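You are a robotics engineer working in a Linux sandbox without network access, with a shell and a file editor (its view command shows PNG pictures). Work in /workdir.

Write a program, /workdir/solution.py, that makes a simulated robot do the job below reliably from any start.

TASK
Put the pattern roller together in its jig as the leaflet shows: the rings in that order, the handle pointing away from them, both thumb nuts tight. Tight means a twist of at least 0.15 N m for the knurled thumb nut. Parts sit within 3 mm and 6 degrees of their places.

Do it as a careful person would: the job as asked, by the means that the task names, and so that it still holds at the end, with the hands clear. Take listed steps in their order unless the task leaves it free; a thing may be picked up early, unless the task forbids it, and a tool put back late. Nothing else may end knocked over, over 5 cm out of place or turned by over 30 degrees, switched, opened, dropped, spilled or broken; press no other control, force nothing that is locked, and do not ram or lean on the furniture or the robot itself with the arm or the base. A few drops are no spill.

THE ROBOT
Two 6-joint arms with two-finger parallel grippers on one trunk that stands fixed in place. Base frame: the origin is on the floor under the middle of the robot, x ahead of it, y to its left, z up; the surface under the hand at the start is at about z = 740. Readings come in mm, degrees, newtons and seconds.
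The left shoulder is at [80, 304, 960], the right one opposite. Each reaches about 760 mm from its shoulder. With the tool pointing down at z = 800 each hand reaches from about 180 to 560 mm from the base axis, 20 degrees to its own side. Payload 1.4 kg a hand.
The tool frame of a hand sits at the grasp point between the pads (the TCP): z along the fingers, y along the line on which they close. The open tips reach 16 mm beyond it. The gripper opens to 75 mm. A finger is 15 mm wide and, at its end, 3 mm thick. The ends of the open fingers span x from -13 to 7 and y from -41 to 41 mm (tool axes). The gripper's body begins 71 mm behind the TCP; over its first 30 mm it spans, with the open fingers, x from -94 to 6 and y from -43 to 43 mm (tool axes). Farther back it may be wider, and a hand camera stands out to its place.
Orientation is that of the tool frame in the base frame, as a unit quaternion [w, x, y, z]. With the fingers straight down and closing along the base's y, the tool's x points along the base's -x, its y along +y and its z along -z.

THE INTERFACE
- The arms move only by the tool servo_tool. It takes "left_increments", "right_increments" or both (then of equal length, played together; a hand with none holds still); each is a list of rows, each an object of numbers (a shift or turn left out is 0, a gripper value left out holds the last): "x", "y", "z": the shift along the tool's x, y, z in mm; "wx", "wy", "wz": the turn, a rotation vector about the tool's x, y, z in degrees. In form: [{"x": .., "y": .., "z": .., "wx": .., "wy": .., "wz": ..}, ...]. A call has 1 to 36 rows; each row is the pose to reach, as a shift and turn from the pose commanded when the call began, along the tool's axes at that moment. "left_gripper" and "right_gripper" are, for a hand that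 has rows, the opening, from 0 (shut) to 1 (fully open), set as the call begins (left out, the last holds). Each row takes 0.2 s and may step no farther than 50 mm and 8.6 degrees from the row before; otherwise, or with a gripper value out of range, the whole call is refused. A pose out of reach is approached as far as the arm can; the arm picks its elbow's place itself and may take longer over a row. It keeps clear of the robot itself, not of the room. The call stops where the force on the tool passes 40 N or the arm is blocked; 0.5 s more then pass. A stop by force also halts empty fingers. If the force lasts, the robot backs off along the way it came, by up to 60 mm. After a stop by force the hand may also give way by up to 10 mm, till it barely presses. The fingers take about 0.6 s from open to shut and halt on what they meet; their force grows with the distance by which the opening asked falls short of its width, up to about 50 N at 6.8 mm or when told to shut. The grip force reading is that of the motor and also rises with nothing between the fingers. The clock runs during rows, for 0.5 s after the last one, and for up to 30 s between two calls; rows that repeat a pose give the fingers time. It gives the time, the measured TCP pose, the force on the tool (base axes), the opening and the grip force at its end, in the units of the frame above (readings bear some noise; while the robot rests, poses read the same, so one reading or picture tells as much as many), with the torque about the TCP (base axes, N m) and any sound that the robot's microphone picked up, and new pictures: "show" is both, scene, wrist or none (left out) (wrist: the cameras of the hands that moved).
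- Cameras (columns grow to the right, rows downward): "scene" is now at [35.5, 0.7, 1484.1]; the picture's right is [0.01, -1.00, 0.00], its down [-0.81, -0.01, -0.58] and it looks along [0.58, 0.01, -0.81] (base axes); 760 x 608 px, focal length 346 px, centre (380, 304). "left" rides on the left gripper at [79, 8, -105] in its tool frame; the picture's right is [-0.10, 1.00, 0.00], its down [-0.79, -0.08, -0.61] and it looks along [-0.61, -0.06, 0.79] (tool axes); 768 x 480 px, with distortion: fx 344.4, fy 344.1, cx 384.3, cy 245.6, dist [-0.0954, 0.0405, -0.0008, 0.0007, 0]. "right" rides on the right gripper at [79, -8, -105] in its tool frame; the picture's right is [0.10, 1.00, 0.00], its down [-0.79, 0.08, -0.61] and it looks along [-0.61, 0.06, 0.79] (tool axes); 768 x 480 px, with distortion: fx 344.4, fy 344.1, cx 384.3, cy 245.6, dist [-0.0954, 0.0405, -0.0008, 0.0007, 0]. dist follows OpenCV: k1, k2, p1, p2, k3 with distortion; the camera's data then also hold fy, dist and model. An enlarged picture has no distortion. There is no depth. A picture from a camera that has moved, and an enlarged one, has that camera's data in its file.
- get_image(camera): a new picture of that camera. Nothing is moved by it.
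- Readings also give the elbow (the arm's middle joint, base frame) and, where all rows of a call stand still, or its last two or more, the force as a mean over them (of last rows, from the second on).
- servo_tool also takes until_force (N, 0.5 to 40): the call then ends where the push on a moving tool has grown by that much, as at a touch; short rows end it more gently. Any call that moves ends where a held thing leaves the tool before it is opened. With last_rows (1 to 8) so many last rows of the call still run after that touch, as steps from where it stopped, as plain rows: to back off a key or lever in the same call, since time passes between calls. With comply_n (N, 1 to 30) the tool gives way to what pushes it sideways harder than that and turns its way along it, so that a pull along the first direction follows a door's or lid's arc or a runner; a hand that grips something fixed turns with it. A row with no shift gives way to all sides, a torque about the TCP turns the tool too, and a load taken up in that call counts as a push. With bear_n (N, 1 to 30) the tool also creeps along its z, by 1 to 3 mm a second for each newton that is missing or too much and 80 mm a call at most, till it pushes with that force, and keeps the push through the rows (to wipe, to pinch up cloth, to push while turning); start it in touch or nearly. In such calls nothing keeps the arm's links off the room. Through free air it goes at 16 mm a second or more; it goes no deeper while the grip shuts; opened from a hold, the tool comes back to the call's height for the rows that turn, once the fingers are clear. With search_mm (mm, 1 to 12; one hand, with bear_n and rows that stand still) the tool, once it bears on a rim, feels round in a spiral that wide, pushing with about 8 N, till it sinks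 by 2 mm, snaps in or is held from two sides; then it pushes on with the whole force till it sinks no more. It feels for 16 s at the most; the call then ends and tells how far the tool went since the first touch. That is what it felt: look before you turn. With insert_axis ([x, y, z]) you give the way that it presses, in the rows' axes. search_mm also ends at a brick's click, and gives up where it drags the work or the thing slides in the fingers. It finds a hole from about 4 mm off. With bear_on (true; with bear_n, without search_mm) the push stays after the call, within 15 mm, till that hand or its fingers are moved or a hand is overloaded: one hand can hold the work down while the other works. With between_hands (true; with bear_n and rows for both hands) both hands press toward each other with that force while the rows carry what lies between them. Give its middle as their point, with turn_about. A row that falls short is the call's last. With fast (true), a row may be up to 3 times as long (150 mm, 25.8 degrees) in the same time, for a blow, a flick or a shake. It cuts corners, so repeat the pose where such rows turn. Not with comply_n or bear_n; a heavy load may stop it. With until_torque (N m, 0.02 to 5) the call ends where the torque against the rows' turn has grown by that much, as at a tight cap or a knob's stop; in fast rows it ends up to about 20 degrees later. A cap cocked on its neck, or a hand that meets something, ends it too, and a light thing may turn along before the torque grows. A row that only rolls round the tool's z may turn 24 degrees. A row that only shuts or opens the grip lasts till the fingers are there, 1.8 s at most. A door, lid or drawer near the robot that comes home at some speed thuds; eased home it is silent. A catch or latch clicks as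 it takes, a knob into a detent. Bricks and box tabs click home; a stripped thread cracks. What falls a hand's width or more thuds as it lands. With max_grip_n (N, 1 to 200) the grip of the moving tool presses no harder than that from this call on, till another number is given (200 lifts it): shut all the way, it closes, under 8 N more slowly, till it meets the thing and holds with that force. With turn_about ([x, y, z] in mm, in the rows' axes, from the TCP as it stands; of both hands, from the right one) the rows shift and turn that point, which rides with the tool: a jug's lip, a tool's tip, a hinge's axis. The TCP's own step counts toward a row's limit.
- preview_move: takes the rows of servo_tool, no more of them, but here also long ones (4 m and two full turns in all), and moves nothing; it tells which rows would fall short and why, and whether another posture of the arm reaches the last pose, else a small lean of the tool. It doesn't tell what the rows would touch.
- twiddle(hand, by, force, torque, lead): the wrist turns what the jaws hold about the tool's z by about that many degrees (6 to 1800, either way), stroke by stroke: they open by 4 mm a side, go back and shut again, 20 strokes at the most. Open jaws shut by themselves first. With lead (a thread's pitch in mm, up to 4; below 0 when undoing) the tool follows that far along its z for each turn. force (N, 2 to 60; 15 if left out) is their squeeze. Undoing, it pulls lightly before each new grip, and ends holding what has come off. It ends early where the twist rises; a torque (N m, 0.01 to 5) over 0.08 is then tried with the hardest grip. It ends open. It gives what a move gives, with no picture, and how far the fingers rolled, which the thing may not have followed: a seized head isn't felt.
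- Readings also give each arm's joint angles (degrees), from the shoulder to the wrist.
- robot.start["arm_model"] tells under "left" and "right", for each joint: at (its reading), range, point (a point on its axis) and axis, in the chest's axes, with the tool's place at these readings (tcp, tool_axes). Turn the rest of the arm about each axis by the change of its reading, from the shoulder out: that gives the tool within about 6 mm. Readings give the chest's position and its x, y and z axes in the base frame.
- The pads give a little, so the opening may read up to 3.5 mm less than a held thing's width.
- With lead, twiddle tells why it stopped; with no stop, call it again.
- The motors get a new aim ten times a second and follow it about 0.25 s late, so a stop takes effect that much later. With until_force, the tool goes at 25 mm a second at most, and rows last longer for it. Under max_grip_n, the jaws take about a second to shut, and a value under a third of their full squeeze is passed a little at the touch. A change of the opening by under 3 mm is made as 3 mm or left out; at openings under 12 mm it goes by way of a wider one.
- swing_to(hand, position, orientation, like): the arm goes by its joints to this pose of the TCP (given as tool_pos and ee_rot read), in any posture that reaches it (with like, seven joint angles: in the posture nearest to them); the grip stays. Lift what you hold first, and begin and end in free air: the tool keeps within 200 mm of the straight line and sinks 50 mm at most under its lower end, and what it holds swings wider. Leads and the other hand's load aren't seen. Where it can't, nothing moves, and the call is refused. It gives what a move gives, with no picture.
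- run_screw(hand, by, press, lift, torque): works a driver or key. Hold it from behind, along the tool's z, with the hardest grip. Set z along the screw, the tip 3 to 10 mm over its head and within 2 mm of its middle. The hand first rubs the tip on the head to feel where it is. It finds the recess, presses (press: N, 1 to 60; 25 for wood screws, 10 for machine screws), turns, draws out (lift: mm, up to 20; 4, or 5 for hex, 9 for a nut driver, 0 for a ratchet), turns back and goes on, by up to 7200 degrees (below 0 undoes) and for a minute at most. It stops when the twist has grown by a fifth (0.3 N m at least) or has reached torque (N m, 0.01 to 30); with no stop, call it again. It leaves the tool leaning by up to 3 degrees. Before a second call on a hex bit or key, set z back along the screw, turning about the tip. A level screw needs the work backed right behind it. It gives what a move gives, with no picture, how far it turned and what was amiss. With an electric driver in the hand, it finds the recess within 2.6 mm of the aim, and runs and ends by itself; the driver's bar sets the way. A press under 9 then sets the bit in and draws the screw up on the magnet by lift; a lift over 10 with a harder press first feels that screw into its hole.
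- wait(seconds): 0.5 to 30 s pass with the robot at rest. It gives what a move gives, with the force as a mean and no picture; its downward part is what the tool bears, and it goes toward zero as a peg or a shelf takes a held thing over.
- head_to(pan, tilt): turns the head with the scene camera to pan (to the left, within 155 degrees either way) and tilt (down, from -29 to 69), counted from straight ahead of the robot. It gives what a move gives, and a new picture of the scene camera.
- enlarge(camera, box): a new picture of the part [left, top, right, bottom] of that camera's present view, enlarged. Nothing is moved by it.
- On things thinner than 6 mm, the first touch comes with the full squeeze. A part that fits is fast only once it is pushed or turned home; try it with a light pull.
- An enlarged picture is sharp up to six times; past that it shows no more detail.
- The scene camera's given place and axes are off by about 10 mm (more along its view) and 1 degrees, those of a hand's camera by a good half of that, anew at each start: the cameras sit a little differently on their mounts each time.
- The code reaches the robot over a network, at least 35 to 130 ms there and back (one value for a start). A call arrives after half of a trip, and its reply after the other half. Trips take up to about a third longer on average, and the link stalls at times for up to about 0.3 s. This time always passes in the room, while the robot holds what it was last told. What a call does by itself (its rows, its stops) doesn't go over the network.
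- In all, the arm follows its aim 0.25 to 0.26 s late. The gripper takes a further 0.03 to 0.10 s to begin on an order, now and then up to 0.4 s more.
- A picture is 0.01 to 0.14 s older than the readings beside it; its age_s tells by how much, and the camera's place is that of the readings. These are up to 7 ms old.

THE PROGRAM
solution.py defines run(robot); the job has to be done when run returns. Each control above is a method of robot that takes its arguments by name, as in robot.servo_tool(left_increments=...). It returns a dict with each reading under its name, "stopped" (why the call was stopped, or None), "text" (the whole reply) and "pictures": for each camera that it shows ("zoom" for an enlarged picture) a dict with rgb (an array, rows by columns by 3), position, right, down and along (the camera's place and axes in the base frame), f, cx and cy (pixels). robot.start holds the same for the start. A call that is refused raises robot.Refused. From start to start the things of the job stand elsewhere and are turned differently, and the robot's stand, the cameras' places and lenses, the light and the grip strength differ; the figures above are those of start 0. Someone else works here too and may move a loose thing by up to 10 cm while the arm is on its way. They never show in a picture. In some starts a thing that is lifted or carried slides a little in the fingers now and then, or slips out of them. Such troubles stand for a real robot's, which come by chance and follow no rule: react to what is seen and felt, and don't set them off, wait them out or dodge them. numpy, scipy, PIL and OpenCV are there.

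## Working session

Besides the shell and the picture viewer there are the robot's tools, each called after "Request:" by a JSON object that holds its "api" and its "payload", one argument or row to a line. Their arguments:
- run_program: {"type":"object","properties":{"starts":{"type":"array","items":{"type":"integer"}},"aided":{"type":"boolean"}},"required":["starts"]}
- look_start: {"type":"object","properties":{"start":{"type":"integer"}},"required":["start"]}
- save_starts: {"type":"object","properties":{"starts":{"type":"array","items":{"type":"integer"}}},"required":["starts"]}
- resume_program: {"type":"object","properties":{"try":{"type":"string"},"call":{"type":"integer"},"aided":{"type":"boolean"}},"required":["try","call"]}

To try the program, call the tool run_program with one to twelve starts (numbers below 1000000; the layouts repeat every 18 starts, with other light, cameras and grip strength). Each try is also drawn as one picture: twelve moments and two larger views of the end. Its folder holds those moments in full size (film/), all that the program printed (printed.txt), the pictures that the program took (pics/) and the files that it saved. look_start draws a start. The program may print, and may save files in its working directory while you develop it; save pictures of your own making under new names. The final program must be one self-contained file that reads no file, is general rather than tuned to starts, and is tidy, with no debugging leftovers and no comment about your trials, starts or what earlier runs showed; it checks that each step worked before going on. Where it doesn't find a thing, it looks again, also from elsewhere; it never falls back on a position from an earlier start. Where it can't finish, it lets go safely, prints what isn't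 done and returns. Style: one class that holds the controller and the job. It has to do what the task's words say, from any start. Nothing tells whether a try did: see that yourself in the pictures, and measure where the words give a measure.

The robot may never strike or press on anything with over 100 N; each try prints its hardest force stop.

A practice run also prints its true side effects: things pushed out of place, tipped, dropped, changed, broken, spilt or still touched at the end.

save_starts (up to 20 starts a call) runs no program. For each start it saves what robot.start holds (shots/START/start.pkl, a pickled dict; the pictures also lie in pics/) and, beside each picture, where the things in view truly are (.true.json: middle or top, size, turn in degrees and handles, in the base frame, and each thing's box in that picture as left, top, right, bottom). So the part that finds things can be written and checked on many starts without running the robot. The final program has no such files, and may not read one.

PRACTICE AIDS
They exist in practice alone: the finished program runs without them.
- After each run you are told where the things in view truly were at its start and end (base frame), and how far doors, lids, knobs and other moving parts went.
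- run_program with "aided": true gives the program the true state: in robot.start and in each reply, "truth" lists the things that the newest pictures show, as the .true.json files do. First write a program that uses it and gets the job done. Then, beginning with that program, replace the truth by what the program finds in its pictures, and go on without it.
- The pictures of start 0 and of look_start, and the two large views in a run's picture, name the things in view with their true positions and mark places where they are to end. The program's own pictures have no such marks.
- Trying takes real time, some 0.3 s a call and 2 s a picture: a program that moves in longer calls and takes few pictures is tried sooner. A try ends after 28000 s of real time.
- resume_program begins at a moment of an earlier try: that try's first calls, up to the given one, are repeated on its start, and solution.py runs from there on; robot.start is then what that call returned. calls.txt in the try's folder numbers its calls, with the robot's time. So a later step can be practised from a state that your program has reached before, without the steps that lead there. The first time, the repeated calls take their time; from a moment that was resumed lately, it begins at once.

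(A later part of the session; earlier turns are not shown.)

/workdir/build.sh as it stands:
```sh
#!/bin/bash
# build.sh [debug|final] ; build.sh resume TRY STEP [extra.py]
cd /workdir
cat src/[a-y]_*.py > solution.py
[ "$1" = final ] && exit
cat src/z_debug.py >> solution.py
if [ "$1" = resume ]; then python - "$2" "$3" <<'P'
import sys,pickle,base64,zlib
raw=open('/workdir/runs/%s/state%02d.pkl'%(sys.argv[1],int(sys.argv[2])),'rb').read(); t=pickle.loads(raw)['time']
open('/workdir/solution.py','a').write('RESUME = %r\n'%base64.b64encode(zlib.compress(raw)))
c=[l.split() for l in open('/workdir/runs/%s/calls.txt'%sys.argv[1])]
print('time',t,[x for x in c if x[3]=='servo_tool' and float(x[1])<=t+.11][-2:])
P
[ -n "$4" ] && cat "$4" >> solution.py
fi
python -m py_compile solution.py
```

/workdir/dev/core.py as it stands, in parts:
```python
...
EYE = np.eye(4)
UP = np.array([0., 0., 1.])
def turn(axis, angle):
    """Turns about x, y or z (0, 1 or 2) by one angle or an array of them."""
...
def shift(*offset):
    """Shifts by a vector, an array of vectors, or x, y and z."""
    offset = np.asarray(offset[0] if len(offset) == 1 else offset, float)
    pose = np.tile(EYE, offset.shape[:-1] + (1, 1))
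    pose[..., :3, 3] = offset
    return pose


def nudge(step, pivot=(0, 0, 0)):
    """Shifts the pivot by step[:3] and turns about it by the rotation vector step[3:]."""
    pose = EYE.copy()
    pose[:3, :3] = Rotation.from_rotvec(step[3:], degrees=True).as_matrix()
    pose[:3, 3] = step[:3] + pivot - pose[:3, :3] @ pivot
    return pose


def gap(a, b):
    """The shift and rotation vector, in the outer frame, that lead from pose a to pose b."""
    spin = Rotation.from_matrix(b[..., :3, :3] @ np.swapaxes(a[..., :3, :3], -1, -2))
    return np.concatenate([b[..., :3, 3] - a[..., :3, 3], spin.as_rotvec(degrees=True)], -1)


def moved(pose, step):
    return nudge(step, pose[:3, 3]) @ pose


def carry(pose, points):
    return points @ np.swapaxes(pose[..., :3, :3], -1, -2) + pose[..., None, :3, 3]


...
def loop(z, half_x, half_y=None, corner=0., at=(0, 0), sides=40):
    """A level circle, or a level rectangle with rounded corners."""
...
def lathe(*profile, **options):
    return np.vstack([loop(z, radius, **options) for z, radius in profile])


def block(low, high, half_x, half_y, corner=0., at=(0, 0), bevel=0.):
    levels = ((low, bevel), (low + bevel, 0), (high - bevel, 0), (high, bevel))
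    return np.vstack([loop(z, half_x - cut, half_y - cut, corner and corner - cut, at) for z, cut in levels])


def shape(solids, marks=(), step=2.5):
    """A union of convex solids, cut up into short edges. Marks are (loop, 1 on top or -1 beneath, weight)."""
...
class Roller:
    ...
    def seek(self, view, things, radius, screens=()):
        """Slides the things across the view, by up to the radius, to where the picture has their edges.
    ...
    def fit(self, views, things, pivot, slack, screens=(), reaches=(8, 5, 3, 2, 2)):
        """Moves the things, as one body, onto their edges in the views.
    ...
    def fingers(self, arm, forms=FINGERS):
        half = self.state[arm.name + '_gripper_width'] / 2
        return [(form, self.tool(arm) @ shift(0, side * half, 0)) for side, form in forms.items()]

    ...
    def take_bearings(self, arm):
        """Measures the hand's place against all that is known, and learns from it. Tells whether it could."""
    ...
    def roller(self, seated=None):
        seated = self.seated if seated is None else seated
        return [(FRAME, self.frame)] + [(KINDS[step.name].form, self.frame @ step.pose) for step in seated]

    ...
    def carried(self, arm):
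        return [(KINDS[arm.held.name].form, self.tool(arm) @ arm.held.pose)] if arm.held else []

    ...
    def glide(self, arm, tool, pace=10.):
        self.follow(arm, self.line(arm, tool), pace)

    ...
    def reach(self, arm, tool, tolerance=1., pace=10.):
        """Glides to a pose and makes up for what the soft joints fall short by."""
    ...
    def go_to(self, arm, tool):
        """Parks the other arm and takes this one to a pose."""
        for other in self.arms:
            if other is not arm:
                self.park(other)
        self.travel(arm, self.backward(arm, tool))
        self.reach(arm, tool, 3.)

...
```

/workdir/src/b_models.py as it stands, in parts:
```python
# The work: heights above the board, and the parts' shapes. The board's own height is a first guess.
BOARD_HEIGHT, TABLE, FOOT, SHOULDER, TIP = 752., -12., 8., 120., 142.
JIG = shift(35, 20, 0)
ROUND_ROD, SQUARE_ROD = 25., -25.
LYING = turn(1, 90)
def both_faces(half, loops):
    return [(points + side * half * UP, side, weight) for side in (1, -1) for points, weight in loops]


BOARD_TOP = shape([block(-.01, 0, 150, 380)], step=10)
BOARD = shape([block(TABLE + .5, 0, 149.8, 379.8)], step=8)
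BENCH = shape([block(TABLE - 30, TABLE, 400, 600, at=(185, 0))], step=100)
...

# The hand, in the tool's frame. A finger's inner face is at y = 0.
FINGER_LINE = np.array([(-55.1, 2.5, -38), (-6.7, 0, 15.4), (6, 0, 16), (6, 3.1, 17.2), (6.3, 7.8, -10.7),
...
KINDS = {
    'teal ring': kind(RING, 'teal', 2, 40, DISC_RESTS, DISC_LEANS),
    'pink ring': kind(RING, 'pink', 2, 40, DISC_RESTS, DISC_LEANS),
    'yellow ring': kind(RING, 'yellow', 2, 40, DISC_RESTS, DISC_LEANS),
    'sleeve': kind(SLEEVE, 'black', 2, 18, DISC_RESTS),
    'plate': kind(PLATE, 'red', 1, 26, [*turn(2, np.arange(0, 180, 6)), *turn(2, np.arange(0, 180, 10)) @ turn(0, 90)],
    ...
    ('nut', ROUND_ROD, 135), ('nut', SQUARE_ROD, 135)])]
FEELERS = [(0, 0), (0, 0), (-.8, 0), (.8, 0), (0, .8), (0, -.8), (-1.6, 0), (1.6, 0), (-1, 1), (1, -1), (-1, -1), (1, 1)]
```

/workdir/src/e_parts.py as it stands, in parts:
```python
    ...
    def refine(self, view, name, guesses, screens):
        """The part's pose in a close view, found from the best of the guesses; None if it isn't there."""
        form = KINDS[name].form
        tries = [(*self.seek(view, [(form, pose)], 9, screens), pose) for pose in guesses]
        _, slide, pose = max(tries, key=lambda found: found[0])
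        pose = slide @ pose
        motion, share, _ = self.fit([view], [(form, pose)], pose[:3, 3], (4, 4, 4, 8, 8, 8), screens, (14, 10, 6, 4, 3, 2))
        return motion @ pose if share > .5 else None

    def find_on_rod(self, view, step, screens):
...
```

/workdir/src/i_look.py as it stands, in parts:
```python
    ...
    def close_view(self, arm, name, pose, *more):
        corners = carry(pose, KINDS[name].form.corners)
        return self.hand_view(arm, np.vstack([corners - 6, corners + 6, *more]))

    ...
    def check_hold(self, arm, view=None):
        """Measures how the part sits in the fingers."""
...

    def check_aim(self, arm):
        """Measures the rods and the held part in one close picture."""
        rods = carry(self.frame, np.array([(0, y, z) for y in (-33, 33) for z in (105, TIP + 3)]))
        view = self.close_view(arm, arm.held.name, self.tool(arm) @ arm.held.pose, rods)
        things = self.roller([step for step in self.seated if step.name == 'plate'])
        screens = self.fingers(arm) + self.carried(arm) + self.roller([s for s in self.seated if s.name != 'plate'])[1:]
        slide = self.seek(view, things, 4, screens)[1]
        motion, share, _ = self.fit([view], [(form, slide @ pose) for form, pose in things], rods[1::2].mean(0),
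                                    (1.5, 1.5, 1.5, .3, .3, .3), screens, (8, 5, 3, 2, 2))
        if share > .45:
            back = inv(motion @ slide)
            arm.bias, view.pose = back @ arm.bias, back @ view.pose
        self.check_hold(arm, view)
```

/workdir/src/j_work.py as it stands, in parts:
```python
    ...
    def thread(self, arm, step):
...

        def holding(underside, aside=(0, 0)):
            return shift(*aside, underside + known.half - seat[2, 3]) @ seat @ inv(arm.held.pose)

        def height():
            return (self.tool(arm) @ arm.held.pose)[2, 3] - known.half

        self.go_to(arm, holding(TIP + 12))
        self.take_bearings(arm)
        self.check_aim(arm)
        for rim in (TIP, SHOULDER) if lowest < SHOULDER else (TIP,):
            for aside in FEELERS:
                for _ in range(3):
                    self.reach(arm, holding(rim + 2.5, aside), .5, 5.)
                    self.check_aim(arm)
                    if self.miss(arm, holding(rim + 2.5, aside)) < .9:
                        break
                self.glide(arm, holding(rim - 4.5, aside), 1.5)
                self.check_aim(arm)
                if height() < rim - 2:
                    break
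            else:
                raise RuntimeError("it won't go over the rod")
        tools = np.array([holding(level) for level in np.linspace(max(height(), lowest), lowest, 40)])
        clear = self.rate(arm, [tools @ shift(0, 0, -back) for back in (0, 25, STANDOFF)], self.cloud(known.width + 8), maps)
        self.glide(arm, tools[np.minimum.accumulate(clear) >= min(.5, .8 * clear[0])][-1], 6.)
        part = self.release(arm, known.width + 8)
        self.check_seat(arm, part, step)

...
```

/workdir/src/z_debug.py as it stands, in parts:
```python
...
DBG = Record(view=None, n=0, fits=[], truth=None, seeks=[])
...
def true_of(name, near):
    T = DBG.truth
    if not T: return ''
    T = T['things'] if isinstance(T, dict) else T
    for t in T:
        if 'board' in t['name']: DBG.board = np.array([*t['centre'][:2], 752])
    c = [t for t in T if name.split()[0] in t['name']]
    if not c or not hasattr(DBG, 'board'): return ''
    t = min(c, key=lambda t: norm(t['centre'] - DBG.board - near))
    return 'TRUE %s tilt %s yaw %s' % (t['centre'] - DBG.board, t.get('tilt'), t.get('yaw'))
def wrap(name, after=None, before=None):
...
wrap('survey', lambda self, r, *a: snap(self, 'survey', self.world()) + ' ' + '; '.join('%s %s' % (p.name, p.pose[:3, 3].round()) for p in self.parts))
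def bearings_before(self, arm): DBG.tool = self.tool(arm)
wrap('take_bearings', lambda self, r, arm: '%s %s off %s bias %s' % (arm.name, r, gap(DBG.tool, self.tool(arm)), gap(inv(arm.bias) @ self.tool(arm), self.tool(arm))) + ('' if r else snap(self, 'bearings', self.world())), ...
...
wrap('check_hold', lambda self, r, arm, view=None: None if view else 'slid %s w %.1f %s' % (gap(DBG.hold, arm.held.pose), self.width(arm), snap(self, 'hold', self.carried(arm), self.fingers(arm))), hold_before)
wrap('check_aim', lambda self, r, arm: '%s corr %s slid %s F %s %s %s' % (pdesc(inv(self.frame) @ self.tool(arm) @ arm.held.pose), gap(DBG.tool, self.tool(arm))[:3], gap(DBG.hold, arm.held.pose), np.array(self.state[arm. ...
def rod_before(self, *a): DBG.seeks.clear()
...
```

```bash
cd /workdir; python - <<'E'
p='src/b_models.py'; s=open(p).read()
a=s.index("BOARD = shape"); b=s.index("# The hand, in the tool")
s=s[:a]+'''BOARD = shape([block(TABLE + .5, 0, 149.5, 379.3)], step=8)
BENCH = shape([block(TABLE - 30, TABLE, 400, 600, at=(185, 0))], step=100)
FITTINGS = shape([block(0, FOOT - .15, 27.4, 52.4, at=JIG[:2, 3])]
                 + [block(0, 5, 20, 3, at=(-35, y)) for y in (-188, -212)]
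                 + [lathe((0, 3.5), (14, 3.5), at=(90, y), sides=16) for y in (-200, -260)])
FRAME = shape([lathe((FOOT, 3.97), (SHOULDER - .4, 3.97), (SHOULDER, 3.6), at=(0, ROUND_ROD), sides=32),
               block(FOOT, SHOULDER - .7, 3.9, 3.9, at=(0, SQUARE_ROD))]
              + [lathe((SHOULDER - drop, 2.96), (TIP - 1.4, 2.96), (TIP, 2), at=(0, y), sides=24)
                 for y, drop in ((ROUND_ROD, 0), (SQUARE_ROD, .7))],
              [(loop(FOOT, 13, 38, 4), 1, 1)], step=2)
RING = shape([lathe((-8, 18.75), (-6.7, 20), (6.7, 20), (8, 18.75), sides=56)],
             both_faces(8, [(loop(0, 7.98), 3), (loop(0, 4.42), 3)]))
BUSH = shape([lathe((-4.05, 10.4), (-3.35, 11), (3.35, 11), (4.05, 10.4))], both_faces(4.05, [(loop(0, 4.75), 2)]), step=1.5)
SLEEVE = shape([lathe((-22.2, 8.46), (-21.55, 8.95), (21.55, 8.95), (22.2, 8.46))], both_faces(22.2, [(loop(0, 6.25), 1)]))
NUT = shape([lathe((-2.8, 11.9), (-1.5, 12.25), (5.7, 12.25), (7.05, 11.4)), lathe((-7, 7.1), (-2.8, 7.1))],
            both_faces(7.05, [(loop(0, 3.64), 2)]), step=1.5)
PLATE = shape([block(-4, 4, 38, 13.05, 4.2)], both_faces(4, [(loop(0, 3.3, at=(x, 0), sides=24), 2) for x in (25, -25)]))
HANDLE = shape([block(-12, 12, 12.05, 12.05, 3.2),
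                carry(LYING, lathe((12, 7.45), (30, 9.45), (48, 11.1), (84, 12), (106, 10.7), (114.2, 7.8), sides=32))],
               both_faces(12, [(loop(0, 4.32, 4.32), 2)]))


'''+s[b:]
s=s.replace("752., -12., 8., 120., 142.","752., -12., 8., 120.8, 141.8")
s=s.replace("FEELERS = [(0, 0), (0, 0), (-.8, 0), (.8, 0), (0, .8), (0, -.8), (-1.6, 0), (1.6, 0), (-1, 1), (1, -1), (-1, -1), (1, 1)]",
"# Where to feel for a hole, along and across the camera's line of sight.\nFEELERS = [(0, 0), (-.7, 0), (.7, 0), (0, 0), (-1.4, 0), (1.4, 0), (0, .6), (0, -.6)]")
open(p,'w').write(s)

p='src/e_parts.py'; s=open(p).read()
s=s.replace('''        return motion @ pose if share > .5 else None
''','''        spin = gap(EYE, inv(pose) @ motion @ pose)[5] * KINDS[name].round
        return motion @ pose @ turn(2, -spin) if share > .5 else None
''')
open(p,'w').write(s)

p='src/i_look.py'; s=open(p).read()
a=s.index("    def check_aim")
s=s[:a]+'''    def check_aim(self, arm, anchor):
        """Measures the rods and the held part in one close picture, starting from a trusted bias of the arm.

        The joints' play is small: what goes beyond it is the frame leaning in its jig, and isn't followed."""
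        arm.bias = anchor
        rods = carry(self.frame, np.array([(0, y, z) for y in (-33, 33) for z in (100, TIP + 3)]))
        view = self.close_view(arm, arm.held.name, self.tool(arm) @ arm.held.pose, rods)
        things = self.roller([step for step in self.seated if step.name == 'plate'])
        screens = self.fingers(arm) + self.carried(arm) + self.roller([s for s in self.seated if s.name != 'plate'])[1:]
        slide, pivot = self.seek(view, things, 4, screens)[1], rods[1::2].mean(0)
        motion, share, _ = self.fit([view], [(form, slide @ pose) for form, pose in things], pivot,
                                    (1, 1, 1, .2, .2, .2), screens, (8, 5, 3, 2, 2))
        self.check_hold(arm, view)
        if share > .45:
            error = gap(motion @ slide @ shift(pivot), shift(pivot))
            arm.bias = nudge(error * min(1, 2.5 / norm(error[:3])), pivot) @ anchor
'''
open(p,'w').write(s)

p='src/j_work.py'; s=open(p).read()
a=s.index("        def holding("); b=s.index("        tools = np.array([holding(level)")
s=s[:a]+'''        def holding(underside, aside=(0, 0)):
            tool = shift(0, 0, underside + known.half - seat[2, 3]) @ seat @ inv(arm.held.pose)
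            return shift(aside[0] * np.cross(tool[:3, 1], UP) + aside[1] * tool[:3, 1]) @ tool

        def height():
            return (self.tool(arm) @ arm.held.pose)[2, 3] - known.half

        self.go_to(arm, holding(TIP + 12))
        self.take_bearings(arm)
        anchor = arm.bias
        self.check_aim(arm, anchor)
        for rim in (TIP, SHOULDER) if lowest < SHOULDER else (TIP,):
            for aside in FEELERS:
                for _ in range(4):
                    self.reach(arm, holding(rim + 3, aside), .7, 5.)
                    self.check_aim(arm, anchor)
                    if norm(gap(self.tool(arm), holding(rim + 3, aside)) * (1, 1, .3, .2, .2, .2)) < .6:
                        break
                peck = gap(self.tool(arm), holding(rim - 4, aside))
                self.glide(arm, moved(self.tool(arm), peck), 1.5)
                self.check_aim(arm, anchor)
                if height() < rim - 2:
                    break
                self.glide(arm, moved(self.tool(arm), -peck), 4.)
            else:
                raise RuntimeError("it won't go over the rod")
'''+s[b:]
open(p,'w').write(s)
p='src/z_debug.py'; s=open(p).read()
s=s.replace("wrap('check_aim', lambda self, r, arm:","wrap('check_aim', lambda self, r, arm, anchor:").replace("gap(DBG.tool, self.tool(arm))[:3], gap(DBG.hold, arm.held.pose),","gap(anchor @ inv(arm.bias) @ self.tool(arm), self.tool(arm))[:3], gap(DBG.hold, arm.held.pose)[[0, 1, 2, 4]],").replace("def bearings_before(self, arm):","def bearings_before(self, arm, *a):")
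s=s.replace("return 'TRUE %s tilt %s yaw %s' % (t['centre'] - DBG.board,","return 'TRUE %s t%s y%s' % (t['centre'] - DBG.board - (35, 20, 0) * (near[2] > 60),").replace("(35, 20, 0) * (near[2] > 60)","JIG[:3, 3] * (near[2] > 60)")
open(p,'w').write(s)
E
./build.sh
```

```text
(no output)
```

Request:
{"api": "run_program", "payload": {
  "starts": [5],
  "aided": true
}}

```text
start 5: the program ran to its end; ended at 1340 s after 941 calls; force stops 0; side effects: none; picture: runs/015_start5/film.png
truly, at the start (base frame, mm): white bush middle [307.0, 98.0, 756.0], turned -147.0 degrees; teal pattern ring middle [520.0, 287.0, 760.0], turned -128.0 degrees; yellow pattern ring middle [463.0, 127.0, 760.0], turned 38.0 degrees; pink pattern ring middle [477.0, 198.0, 760.0], turned 76.0 degrees; pink pattern ring middle [241.0, 139.0, 760.0], turned -16.0 degrees; teal pattern ring middle [282.0, 356.0, 760.0], turned -131.0 degrees; yellow pattern ring middle [277.0, 226.0, 760.0], turned -40.0 degrees; white bush middle [362.0, 28.0, 756.0], turned 169.0 degrees; black sleeve middle [264.0, -154.0, 774.0], turned -9.0 degrees; black sleeve middle [450.0, -327.0, 774.0], turned 103.0 degrees; wooden handle middle [410.0, -181.0, 764.0], turned -93.0 degrees; side plate middle [350.0, -180.0, 761.0], turned -87.0 degrees; knurled thumb nut middle [476.0, -11.0, 759.0], turned -126.0 degrees; knurled thumb nut middle [481.0, -69.0, 759.0], turned -68.0 degrees; roller frame middle [420.0, 40.0, 823.0], turned -90.0 degrees; roller project board middle [385.0, 20.0, 753.0], turned -90.0 degrees
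truly, at the end (base frame, mm): white bush middle [420.0, 66.0, 770.0], turned 167.0 degrees; teal pattern ring middle [420.0, 64.0, 782.0], turned 118.0 degrees; yellow pattern ring middle [420.0, 63.0, 798.0], turned 28.0 degrees; pink pattern ring middle [420.0, 61.0, 814.0], turned 88.0 degrees; pink pattern ring middle [241.0, 139.0, 760.0], turned -16.0 degrees; teal pattern ring middle [282.0, 356.0, 760.0], turned -131.0 degrees; yellow pattern ring middle [277.0, 226.0, 760.0], turned -40.0 degrees; white bush middle [362.0, 28.0, 756.0], turned 169.0 degrees; black sleeve middle [264.0, -154.0, 774.0], turned -9.0 degrees; black sleeve middle [421.0, 14.0, 783.0], turned -46.0 degrees; wooden handle middle [423.0, -46.0, 871.0], turned -88.0 degrees; side plate middle [350.0, -180.0, 761.0], turned -87.0 degrees; knurled thumb nut middle [476.0, -11.0, 759.0], turned -126.0 degrees; knurled thumb nut middle [481.0, -69.0, 759.0], turned -68.0 degrees; teal t-shirt middle [579.0, -496.0, 772.0], its own corners (two of the hem, then the upper outer ends) [[491.0, -504.0, 742.0], [564.0, -491.0, 741.0], [624.0, -594.0, 741.0], [520.0, -420.0, 741.0]], the middle of its top edge [666.0, -519.0, 742.0], 21% lying open; spotted cloth middle [582.0, 521.0, 755.0], its own corners [[718.0, 591.0, 741.0], [503.0, 601.0, 741.0], [455.0, 443.0, 741.0], [698.0, 453.0, 742.0]], 38% lying open
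Step 3, teal ring: it won't go over the rod
Step 3, teal ring: it won't go over the rod
Step 4, yellow ring: it won't go over the rod
Step 5, pink ring: it won't go over the rod
Step 6, handle: it is not to be seen on its rod
Step 6, handle: it is nowhere to be seen
Step 6, handle: it is nowhere to be seen
Step 6, handle: it is nowhere to be seen
Step 6, handle: no hand can take it to its seat
Step 6, handle: no hand can take it to its seat
Step 6, handle: no hand can take it to its seat
Not done: handle, pink ring, teal ring, yellow ring, bush, sleeve, plate, nut, nut
```

```bash
cd /workdir/runs/015_start5; grep -n "=====\|!!" out.txt | cut -c1-120; sed -n '/===== step 0/,$p' out.txt | grep -v "travel\|reach:" | head -75 | cut -c1-200
```

```text
24:===== step 0 bush time 57.8 real 58
45:===== step 1 sleeve time 120.5 real 142
70:===== step 2 teal ring time 181.9 real 210
110: 290.7 !! thread: it won't go over the rod [86.6 84.7 90.6 86.2]
111: 290.7 !! install: it won't go over the rod [86.6 84.7 90.6 86.2]
119:===== step 2 teal ring time 306.3 real 389
165: 420.5 !! thread: it won't go over the rod [85.1 83.2 89.5 82.2]
166: 420.5 !! install: it won't go over the rod [85.1 83.2 89.5 82.2]
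171:===== step 2 teal ring time 428.8 real 697
172:===== step 3 yellow ring time 428.8 real 697
219: 550.1 !! thread: it won't go over the rod [89.3 82.2 82.7 80.2]
220: 550.1 !! install: it won't go over the rod [89.3 82.2 82.7 80.2]
225:===== step 3 yellow ring time 559.0 real 1119
226:===== step 4 pink ring time 559.0 real 1119
287: 707.3 !! thread: it won't go over the rod [86.2 83.3 85.7 78.2]
288: 707.3 !! install: it won't go over the rod [86.2 83.3 85.7 78.2]
293:===== step 4 pink ring time 715.5 real 1692
294:===== step 5 handle time 715.5 real 1692
327: 796.5 !! thread: it is not to be seen on its rod [97.5 79.  90.  84. ]
328: 796.5 !! install: it is not to be seen on its rod [97.5 79.  90.  84. ]
332:===== step 5 handle time 802.2 real 1991
355: 935.8 !! fetch: it is nowhere to be seen [58.  52.4 52.4 14.3]
356: 935.8 !! install: it is nowhere to be seen [58.  52.4 52.4 14.3]
360:===== step 5 handle time 948.0 real 2164
383:1086.1 !! fetch: it is nowhere to be seen [47.3 35.9 33.1 44.1]
384:1086.1 !! install: it is nowhere to be seen [47.3 35.9 33.1 44.1]
388:===== step 5 handle time 1098.7 real 2350
411:1227.9 !! fetch: it is nowhere to be seen [41.  48.9 50.6 54.8]
412:1227.9 !! install: it is nowhere to be seen [41.  48.9 50.6 54.8]
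416:===== step 5 handle time 1241.2 real 2534
419:1261.0 !! fetch: no hand can take it to its seat [58.9 71.1 45.3 67. ]
420:1261.0 !! install: no hand can take it to its seat [58.9 71.1 45.3 67. ]
424:===== step 5 handle time 1275.1 real 2580
427:1294.0 !! fetch: no hand can take it to its seat [50.7 37.3 40.2 40.7]
428:1294.0 !! install: no hand can take it to its seat [50.7 37.3 40.2 40.7]
432:===== step 5 handle time 1308.0 real 2623
435:1327.0 !! fetch: no hand can take it to its seat [49.3 53.8 61.3 54.1]
436:1327.0 !! install: no hand can take it to its seat [49.3 53.8 61.3 54.1]
===== step 0 bush time 57.8 real 58
       plan bush left q0.87 open 37 [-79.8  76.3  18.7] h40 l20 r-0 
  74.6 take_bearings: left True off [ 2.5  0.1 -2.2  0.1  0.2  0.3] bias [ 1.2  0.6 -0.1  0.   0.   0.1] [94]
  74.6 inspect: bush [-78.   77.8   4.1] ax[-0.  0.] yaw-0.0 moved [-0.1 -0.1 -0.  -0.   0.  -0. ] #2 TRUE [-78.  78.   4.] t0 y-147.0 [98]
  77.8 inspect: bush [-76.6  79.1   4.1] ax[-0.  0.] yaw-0.0 moved [ 1.4  1.2 -0.   0.   0.   0. ] #3 TRUE [-78.  78.   4.] t0 y-147.0 [95]
  85.8 check_hold: slid [-0.1 -0.1 -1.  -0.1 -0.1  0. ] w 20.9 #4 [98]
  85.8 pick: True [98 95 98]
  89.2 take_bearings: left True off [-0.7 -1.3  0.3 -0.2 -0.1 -0.1] bias [ 0.2 -0.1 -0.  -0.1  0.   0. ] [95]
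  89.2 check_aim: [  0.4  24.3 159.6] ax[-0.   0.2] yaw-39.5 corr [-0.7  0.2  0.9] slid [ 0.1  0.  -0.1  0.2] F [-5.  3. -2.] #5 TRUE [  1.  24. 159.] t0 y173.0 [84 98]
  94.1 check_aim: [  0.5  24.4 148.7] ax[0.  0.1] yaw-40.6 corr [0.1 0.1 0.6] slid [ 0. -0.  0. -0.] F [ 2. -2.  0.] #6 TRUE [  1.  24. 148.] t0 y172.0 [86 94]
  97.4 check_aim: [  0.3  25.2 149.5] ax[-0.2  0. ] yaw-39.8 corr [ 0.1 -0.   0.8] slid [-0.   0.   0.1 -0.1] F [-2.  1. -1.] #7 TRUE [  0.  25. 149.] t0 y173.0 [86 96]
  99.5 check_aim: [ -0.7  24.9 142.9] ax[-0.2  0.1] yaw-39.8 corr [0.7 0.8 0.9] slid [-0.  -0.   0.1  0. ] F [1. 0. 0.] #8 TRUE [ -1.  25. 142.] t0 y173.0 [83 98]
 104.4 check_aim: [ -0.7  24.8 127.3] ax[ 0.4 -0.3] yaw-40.2 corr [0.6 1.  0.5] slid [-0. -0.  0. -0.] F [ 3. -2.  0.] #9 TRUE [ -1.  25. 126.] t0 y173.0 [79 95]
 108.7 check_aim: [ -1.1  24.3 127.7] ax[0.1 0.1] yaw-40.3 corr [0.1 0.2 0.7] slid [-0.  0.  0. -0.] F [-1.  1. -2.] #10 TRUE [ -1.  24. 127.] t0 y173.0 [81 95]
 110.9 check_aim: [ -0.7  24.2 127.1] ax[ 0.1 -0.1] yaw-39.9 corr [-0.4 -1.  -0.1] slid [ 0.  0. -0. -0.] F [ 0. -0.  1.] #11 TRUE [ -1.  24. 127.] t0 y173.0 [82 93]
 112.3 check_aim: [ -0.   24.8 127.6] ax[ 0.1 -0. ] yaw-39.8 corr [-0.4 -0.9 -0. ] slid [-0. -0.  0.  0.] F [-3.  0. -0.] #12 TRUE [  0.  25. 128.] t0 y173.0 [84 95]
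 114.3 check_aim: [  0.2  25.5 120.8] ax[0.1 0.2] yaw-40.1 corr [-0.6 -0.7 -0.2] slid [-0.   0.  -0.1  0.4] F [ 0. -1.  0.] #13 TRUE [  1.  26. 121.] t0 y173.0 [82 97]
       release at [32.8 45.  73.5] h-0 l20 r-0 [35.1 44.9 59.9] ax[ 0. -0.] yaw-40.1
 120.5 find_on_rod: 0.0 score 0.80 at seat 0.80 median -0.03 #14 TRUE [35. 45. 12.] t0 y165.0 
===== step 1 sleeve time 120.5 real 142
       plan sleeve right q0.85 open 33 [  61.8 -347.2   35.5] h-1 l30 r0 
 132.4 take_bearings: right True off [-2.2 -0.8  0.5 -0.  -0.5  0.1] bias [-0.1 -0.2 -0.4  0.1 -0.3 -0. ] [78 78 78]
 132.4 inspect: sleeve [  64.1 -347.2   22.2] ax[-0. -0.] yaw-0.8 moved [-1.1  0.1 -0.  -0.  -0.  -0. ] #15 TRUE [  65. -347.   22.] t0 y103.0 [99]
 135.4 inspect: sleeve [  63.9 -346.9   22.2] ax[-0.  0.] yaw-0.8 moved [-0.1  0.3  0.  -0.  -0.  -0. ] #16 TRUE [  65. -347.   22.] t0 y103.0 [98]
 143.7 check_hold: slid [-0.3 -0.   1.8 -0.  -0.3  0. ] w 16.6 #17 [100]
 143.7 pick: True [ 99  98 100]
 147.3 take_bearings: right True off [ 0.1  0.7  0.4 -0.   0.3  0.1] bias [-0.4  0.2  0.1  0.  -0.   0.1] [94]
 147.3 check_aim: [  0.8 -25.4 175.3] ax[ 0.7 -0.1] yaw10.4 corr [0.1 0.1 0.1] slid [-0.2  0.   0.3  0. ] F [-3. -3. -1.] #18 TRUE [  1. -25. 175.] t1 y114.0 [88 93]
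 151.0 check_aim: [  1.3 -26.  168. ] ax[-0.2  0.1] yaw9.8 corr [ 1.1 -1.   1. ] slid [ 0.1 -0.  -0.1 -0. ] F [1. 1. 0.] #19 TRUE [  1. -26. 167.] t0 y114.0 [81 97]
 153.2 check_aim: [  0.5 -25.1 166.5] ax[ 0.  -0.1] yaw9.9 corr [ 1.7 -1.5  0.5] slid [-0.  0.  0.  0.] F [-1. -2. -1.] #20 TRUE [  0. -25. 166.] t0 y114.0 [80 99]
 155.3 check_aim: [ -1.2 -25.6 159.2] ax[0.1 0.1] yaw10.1 corr [ 1.2 -1.3  0.5] slid [-0. -0.  0. -0.] F [3. 2. 0.] #21 TRUE [ -1. -25. 158.] t0 y114.0 [ 84 100]
 158.9 check_aim: [ -0.2 -24.6 144.6] ax[-0.1 -0.1] yaw10.2 corr [ 1.3 -1.3 -0.7] slid [ 0.1 -0.  -0.1  0. ] F [ 2.  2. -1.] #22 TRUE [  0. -24. 145.] t0 y114.0 [92 97]
 160.1 check_aim: [ -0.2 -24.7 147.9] ax[-0.2 -0.3] yaw10.2 corr [ 1.3 -1.4  0.9] slid [ 0. -0. -0. -0.] F [-0.  0. -1.] #23 TRUE [  0. -25. 146.] t0 y114.0 [86 98]
 164.4 check_aim: [ -0.8 -24.2 143. ] ax[ 0.1 -0. ] yaw10.2 corr [ 0.8 -0.9 -0.5] slid [-0.1  0.   0.1 -0. ] F [2. 2. 1.] #24 TRUE [ -1. -24. 143.] t0 y114.0 [93 96]
 165.6 check_aim: [ -1.  -24.1 146. ] ax[ 0.3 -0. ] yaw9.9 corr [-0.  -0.1 -0.7] slid [-0.  0. -0.  0.] F [-1. -1. -2.] #25 TRUE [ -1. -24. 146.] t0 y114.0 [95 96]
 167.6 check_aim: [ -0.3 -24.6 141.1] ax[-0.2 -0.2] yaw9.8 corr [-0.1 -0.2 -0.1] slid [ 0. -0.  0.  0.] F [ 2.  1. -0.] #26 TRUE [  0. -24. 141.] t0 y114.0 [94 96]
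 173.1 check_aim: [ -0.3 -25.3 145.8] ax[-0.1 -0. ] yaw10.1 corr [ 0.2 -0.2 -0.5] slid [-0. -0.  0.  0.] F [-2. -1. -0.] #27 TRUE [  0. -25. 146.] t0 y114.0 [94 98]
 175.1 check_aim: [ -0.5 -25.5 140.3] ax[ 0.  -0.1] yaw9.8 corr [ 1.2 -1.2 -0.3] slid [ 0.   0.  -0.1 -0. ] F [ 0. -0.  1.] #28 TRUE [ -1. -25. 141.] t0 y114.0 [ 93 100]
       release at [32.2 -7.3 67.9] h10 l30 r0 [36.7 -6.6 53.1] ax[ 0.  -0.1] yaw9.9
 181.9 find_on_rod: 0.0 score 0.89 at seat 0.89 median 0.00 #29 TRUE [35. -5. 30.] t0 y117.0 
===== step 2 teal ring time 181.9 real 210
       plan teal ring left q0.96 open 55 [130.9 266.5  18.2] h-1 l35 r0 
 193.7 take_bearings: left True off [ 1.5 -0.9 -0.3  0.1 -0.2 -0.1] bias [-0.2 -1.2 -0.5  0.1 -0.2  0. ] [91]
 193.7 inspect: teal ring [134.9 266.8   8. ] ax[ 0. -0.] yaw-0.6 moved [ 0.2  0.2 -0.   0.  -0.  -0. ] #30 TRUE [135. 267.   8.] t0 y-128.0 [87]
 196.8 inspect: teal ring [133.9 264.9   8. ] ax[ 0. -0.] yaw-0.6 moved [-1.  -1.9 -0.  -0.  -0.   0. ] #31 TRUE [135. 267.   8.] t0 y-128.0 [88]
 203.1 check_hold: slid [-1.6 -0.3  2.6 -0.1 -0.2  0. ] w 37.1 #32 [82]
 203.1 pick: True [87 88 82]
 209.6 take_bearings: left True off [-1.   0.1  1.1 -0.1  0.3 -0.2] bias [-0.9 -0.9  0.1  0.   0.  -0.1] [91]
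 209.6 check_aim: [ -0.7  25.1 162.9] ax[-0.1 -0. ] yaw-90.2 corr [ 0.  -0.1  0. ] slid [-0.3  0.   0.4  0. ] F [-2.  0. -1.] #33 TRUE [  0.  28. 164.] t0 y141.0 [82 86]
 214.8 check_aim: [  0.5  24.9 152.5] ax[-0.3  0. ] yaw-89.8 corr [ 0.3 -0.   0.1] slid [-0.3  0.   0.4 -0.1] F [-0.  0. -2.] #34 TRUE [  1.  29. 153.] t0 y141.0 [86 86]
 216.8 check_aim: [  0.1  25.8 149.1] ax[0.3 0.2] yaw-90.2 corr [ 0.2 -0.4  0.5] slid [ 0.4 -0.  -0.5  0. ] F [-2.  0.  0.] #35 TRUE [  1.  29. 150.] t1 y141.0 [90 84]
 222.3 check_aim: [  0.7  26.3 152.2] ax[-0.3 -0.1] yaw-90.0 corr [ 0.8  0.3 -0.3] slid [-0.1  0.   0.2  0. ] F [ 1. -1.  1.] #36 TRUE [  1.  30. 154.] t0 y141.0 [88 88]
 226.6 check_aim: [  0.   25.9 151.9] ax[ 0.2 -0.1] yaw-90.1 corr [ 0.1 -0.6 -0.3] slid [-0.1 -0.   0.2 -0.1] F [ 1. -1.  1.] #37 TRUE [  1.  30. 153.] t0 y141.0 [83 87]
 228.6 check_aim: [ -1.3  25.1 148.5] ax[0.  0.8] yaw-89.9 corr [-0.5  0.4  0.1] slid [-0.1 -0.   0.1 -0.1] F [ 4. -1.  5.] #38 TRUE [  1.  30. 150.] t1 y141.0 [91 82]
 234.1 check_aim: [  1.4  24.5 151.3] ax[ 0.3 -0.1] yaw-90.5 corr [ 0.6  0.6 -0.7] slid [ 0.  0. -0.  0.] F [-1.  0. -1.] #39 TRUE [  2.  28. 153.] t1 y141.0 [76 87]
 237.6 check_aim: [ -0.2  24.  153.2] ax[-0.   0.1] yaw-89.7 corr [ 0.9  0.3 -0.5] slid [ 0.1  0.  -0.1  0. ] F [ 3. -2.  0.] #40 TRUE [  0.  28. 154.] t0 y142.0 [86 87]
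 239.6 check_aim: [ -1.5  24.9 148.7] ax[-0.7  0.1] yaw-90.2 corr [0.2 0.2 0.5] slid [ 0.1  0.  -0.2  0.1] F [-3.  1.  2.] #41 TRUE [  0.  29. 150.] t0 y141.0 [92 86]
 244.0 check_aim: [ -0.5  24.8 152.1] ax[ 0.6 -0.2] yaw-90.3 corr [ 0.  -0.3 -0.3] slid [-0.1 -0.   0.1 -0.1] F [-3.  0. -1.] #42 TRUE [  0.  28. 154.] t1 y141.0 [87 84]
 246.1 check_aim: [  0.3  24.8 148.8] ax[-0.6  0.4] yaw-89.7 corr [-0.5  0.1  0.5] slid [ 0.  -0.  -0.1 -0. ] F [ 2. -0.  5.] #43 TRUE [  2.  29. 150.] t0 y141.0 [90 84]
 248.5 check_aim: [  0.9  25.8 152.3] ax[0.5 0.1] yaw-90.2 corr [ 0.1 -0.3 -0.4] slid [ 0. -0. -0.  0.] F [-2.  1. -0.] #44 TRUE [  1.  29. 154.] t1 y141.0 [82 85]
 250.8 check_aim: [  0.1  27.  152.4] ax[-0.2 -0.1] yaw-89.7 corr [ 0.6 -0.1 -0.6] slid [ 0.1  0.  -0.2 -0. ] F [ 2. -1.  1.] #45 TRUE [  1.  31. 154.] t0 y141.0 [85 84]
 252.0 check_aim: [  0.2  26.5 152.7] ax[-0.2 -0.1] yaw-89.7 corr [ 0.8  0.1 -0.7] slid [-0.3 -0.1  0.4 -0. ] F [-2.  1. -2.] #46 TRUE [  1.  31. 154.] t0 y141.0 [91 86]
 254.0 check_aim: [ -0.1  27.4 149.1] ax[-0.2 -0. ] yaw-90.1 corr [0.3 0.4 0.4] slid [ 0.3  0.  -0.5 -0.1] F [ 2. -0.  2.] #47 TRUE [  1.  31. 150.] t0 y141.0 [87 86]
 259.7 check_aim: [ -0.6  23.2 151.3] ax[0.3 0. ] yaw-90.2 corr [-0.  -0.3 -0.6] slid [-0.2  0.   0.3 -0. ] F [ 1. -1.  0.] #48 TRUE [  0.  27. 153.] t1 y141.0 [91 86]
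 261.0 check_aim: [  0.2  24.2 152.4] ax[-0.1 -0. ] yaw-89.8 corr [-0.1 -0.  -0.6] slid [-0.  -0.   0.1 -0. ] F [ 3. -2.  0.] #49 TRUE [  1.  27. 154.] t0 y141.0 [87 86]
 263.2 check_aim: [  0.7  23.  153.4] ax[ 0.1 -0. ] yaw-90.2 corr [ 0.4  0.  -0.4] slid [-0.3 -0.   0.4 -0.1] F [-3.  1. -1.] #50 TRUE [  1.  27. 155.] t0 y141.0 [86 85]
 264.4 check_aim: [ -0.2  23.8 152.6] ax[-0.  -0.1] yaw-90.2 corr [-0.1 -0.3 -0.7] slid [ 0.2  0.  -0.3  0. ] F [-0. -0. -0.] #51 TRUE [  0.  28. 154.] t0 y141.0 [89 85]
 266.5 check_aim: [ -0.6  23.2 148.1] ax[-0.4 -0.1] yaw-89.7 corr [0.3 0.5 0.1] slid [-0.1 -0.   0.1 -0. ] F [3. 0. 4.] #52 TRUE [  1.  28. 150.] t0 y141.0 [88 86]
 272.0 check_aim: [  0.8  24.8 152.5] ax[0.7 0.2] yaw-90.1 corr [ 0.8  0.6 -0.2] slid [-0.  -0.   0.1  0. ] F [ 3. -1. -0.] #53 TRUE [  2.  29. 154.] t1 y141.0 [85 87]
 274.0 check_aim: [ -0.2  25.6 148.8] ax[0.  0.2] yaw-90.0 corr [0.7 0.8 0.5] slid [ 0.2 -0.  -0.2  0. ] F [ 3. -0.  6.] #54 TRUE [  1.  29. 150.] t0 y141.0 [89 86]
 279.5 check_aim: [ -0.1  24.3 151.5] ax[-0.1  0.1] yaw-90.1 corr [ 0.5  0.4 -0.5] slid [-0.1  0.   0.1 -0. ] F [-3.  0. -0.] #55 TRUE [  1.  28. 153.] t0 y141.0 [87 85]
 283.8 check_aim: [ -0.1  24.8 154.1] ax[-0.1  0.3] yaw-90.1 corr [ 0.2  0.2 -0.5] slid [ 0.1  0.  -0.2 -0. ] F [-3.  1. -1.] #56 TRUE [  1.  28. 156.] t0 y141.0 [83 86]
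 286.1 check_aim: [  0.3  25.1 153.7] ax[ 0.1 -0.2] yaw-89.6 corr [0.7 0.3 0.2] slid [ 0.   0.  -0.1 -0. ] F [-3.  1. -0.] #57 TRUE [  1.  29. 155.] t0 y141.0 [85 84]
 287.3 check_aim: [ -0.8  24.1 152.4] ax[0.1 0.1] yaw-90.0 corr [ 0.5 -0.1  0.3] slid [-0.1 -0.1  0.2  0. ] F [-2.  0. -0.] #58 TRUE [  0.  28. 153.] t0 y141.0 [87 85]
 289.3 check_aim: [ -1.9  24.3 148.7] ax[0.1 0.3] yaw-90.0 corr [-0.3 -0.2  0.7] slid [-0.  -0.   0.  -0.1] F [-0. -0.  4.] #59 TRUE [ -1.  28. 150.] t1 y141.0 [91 86]
```

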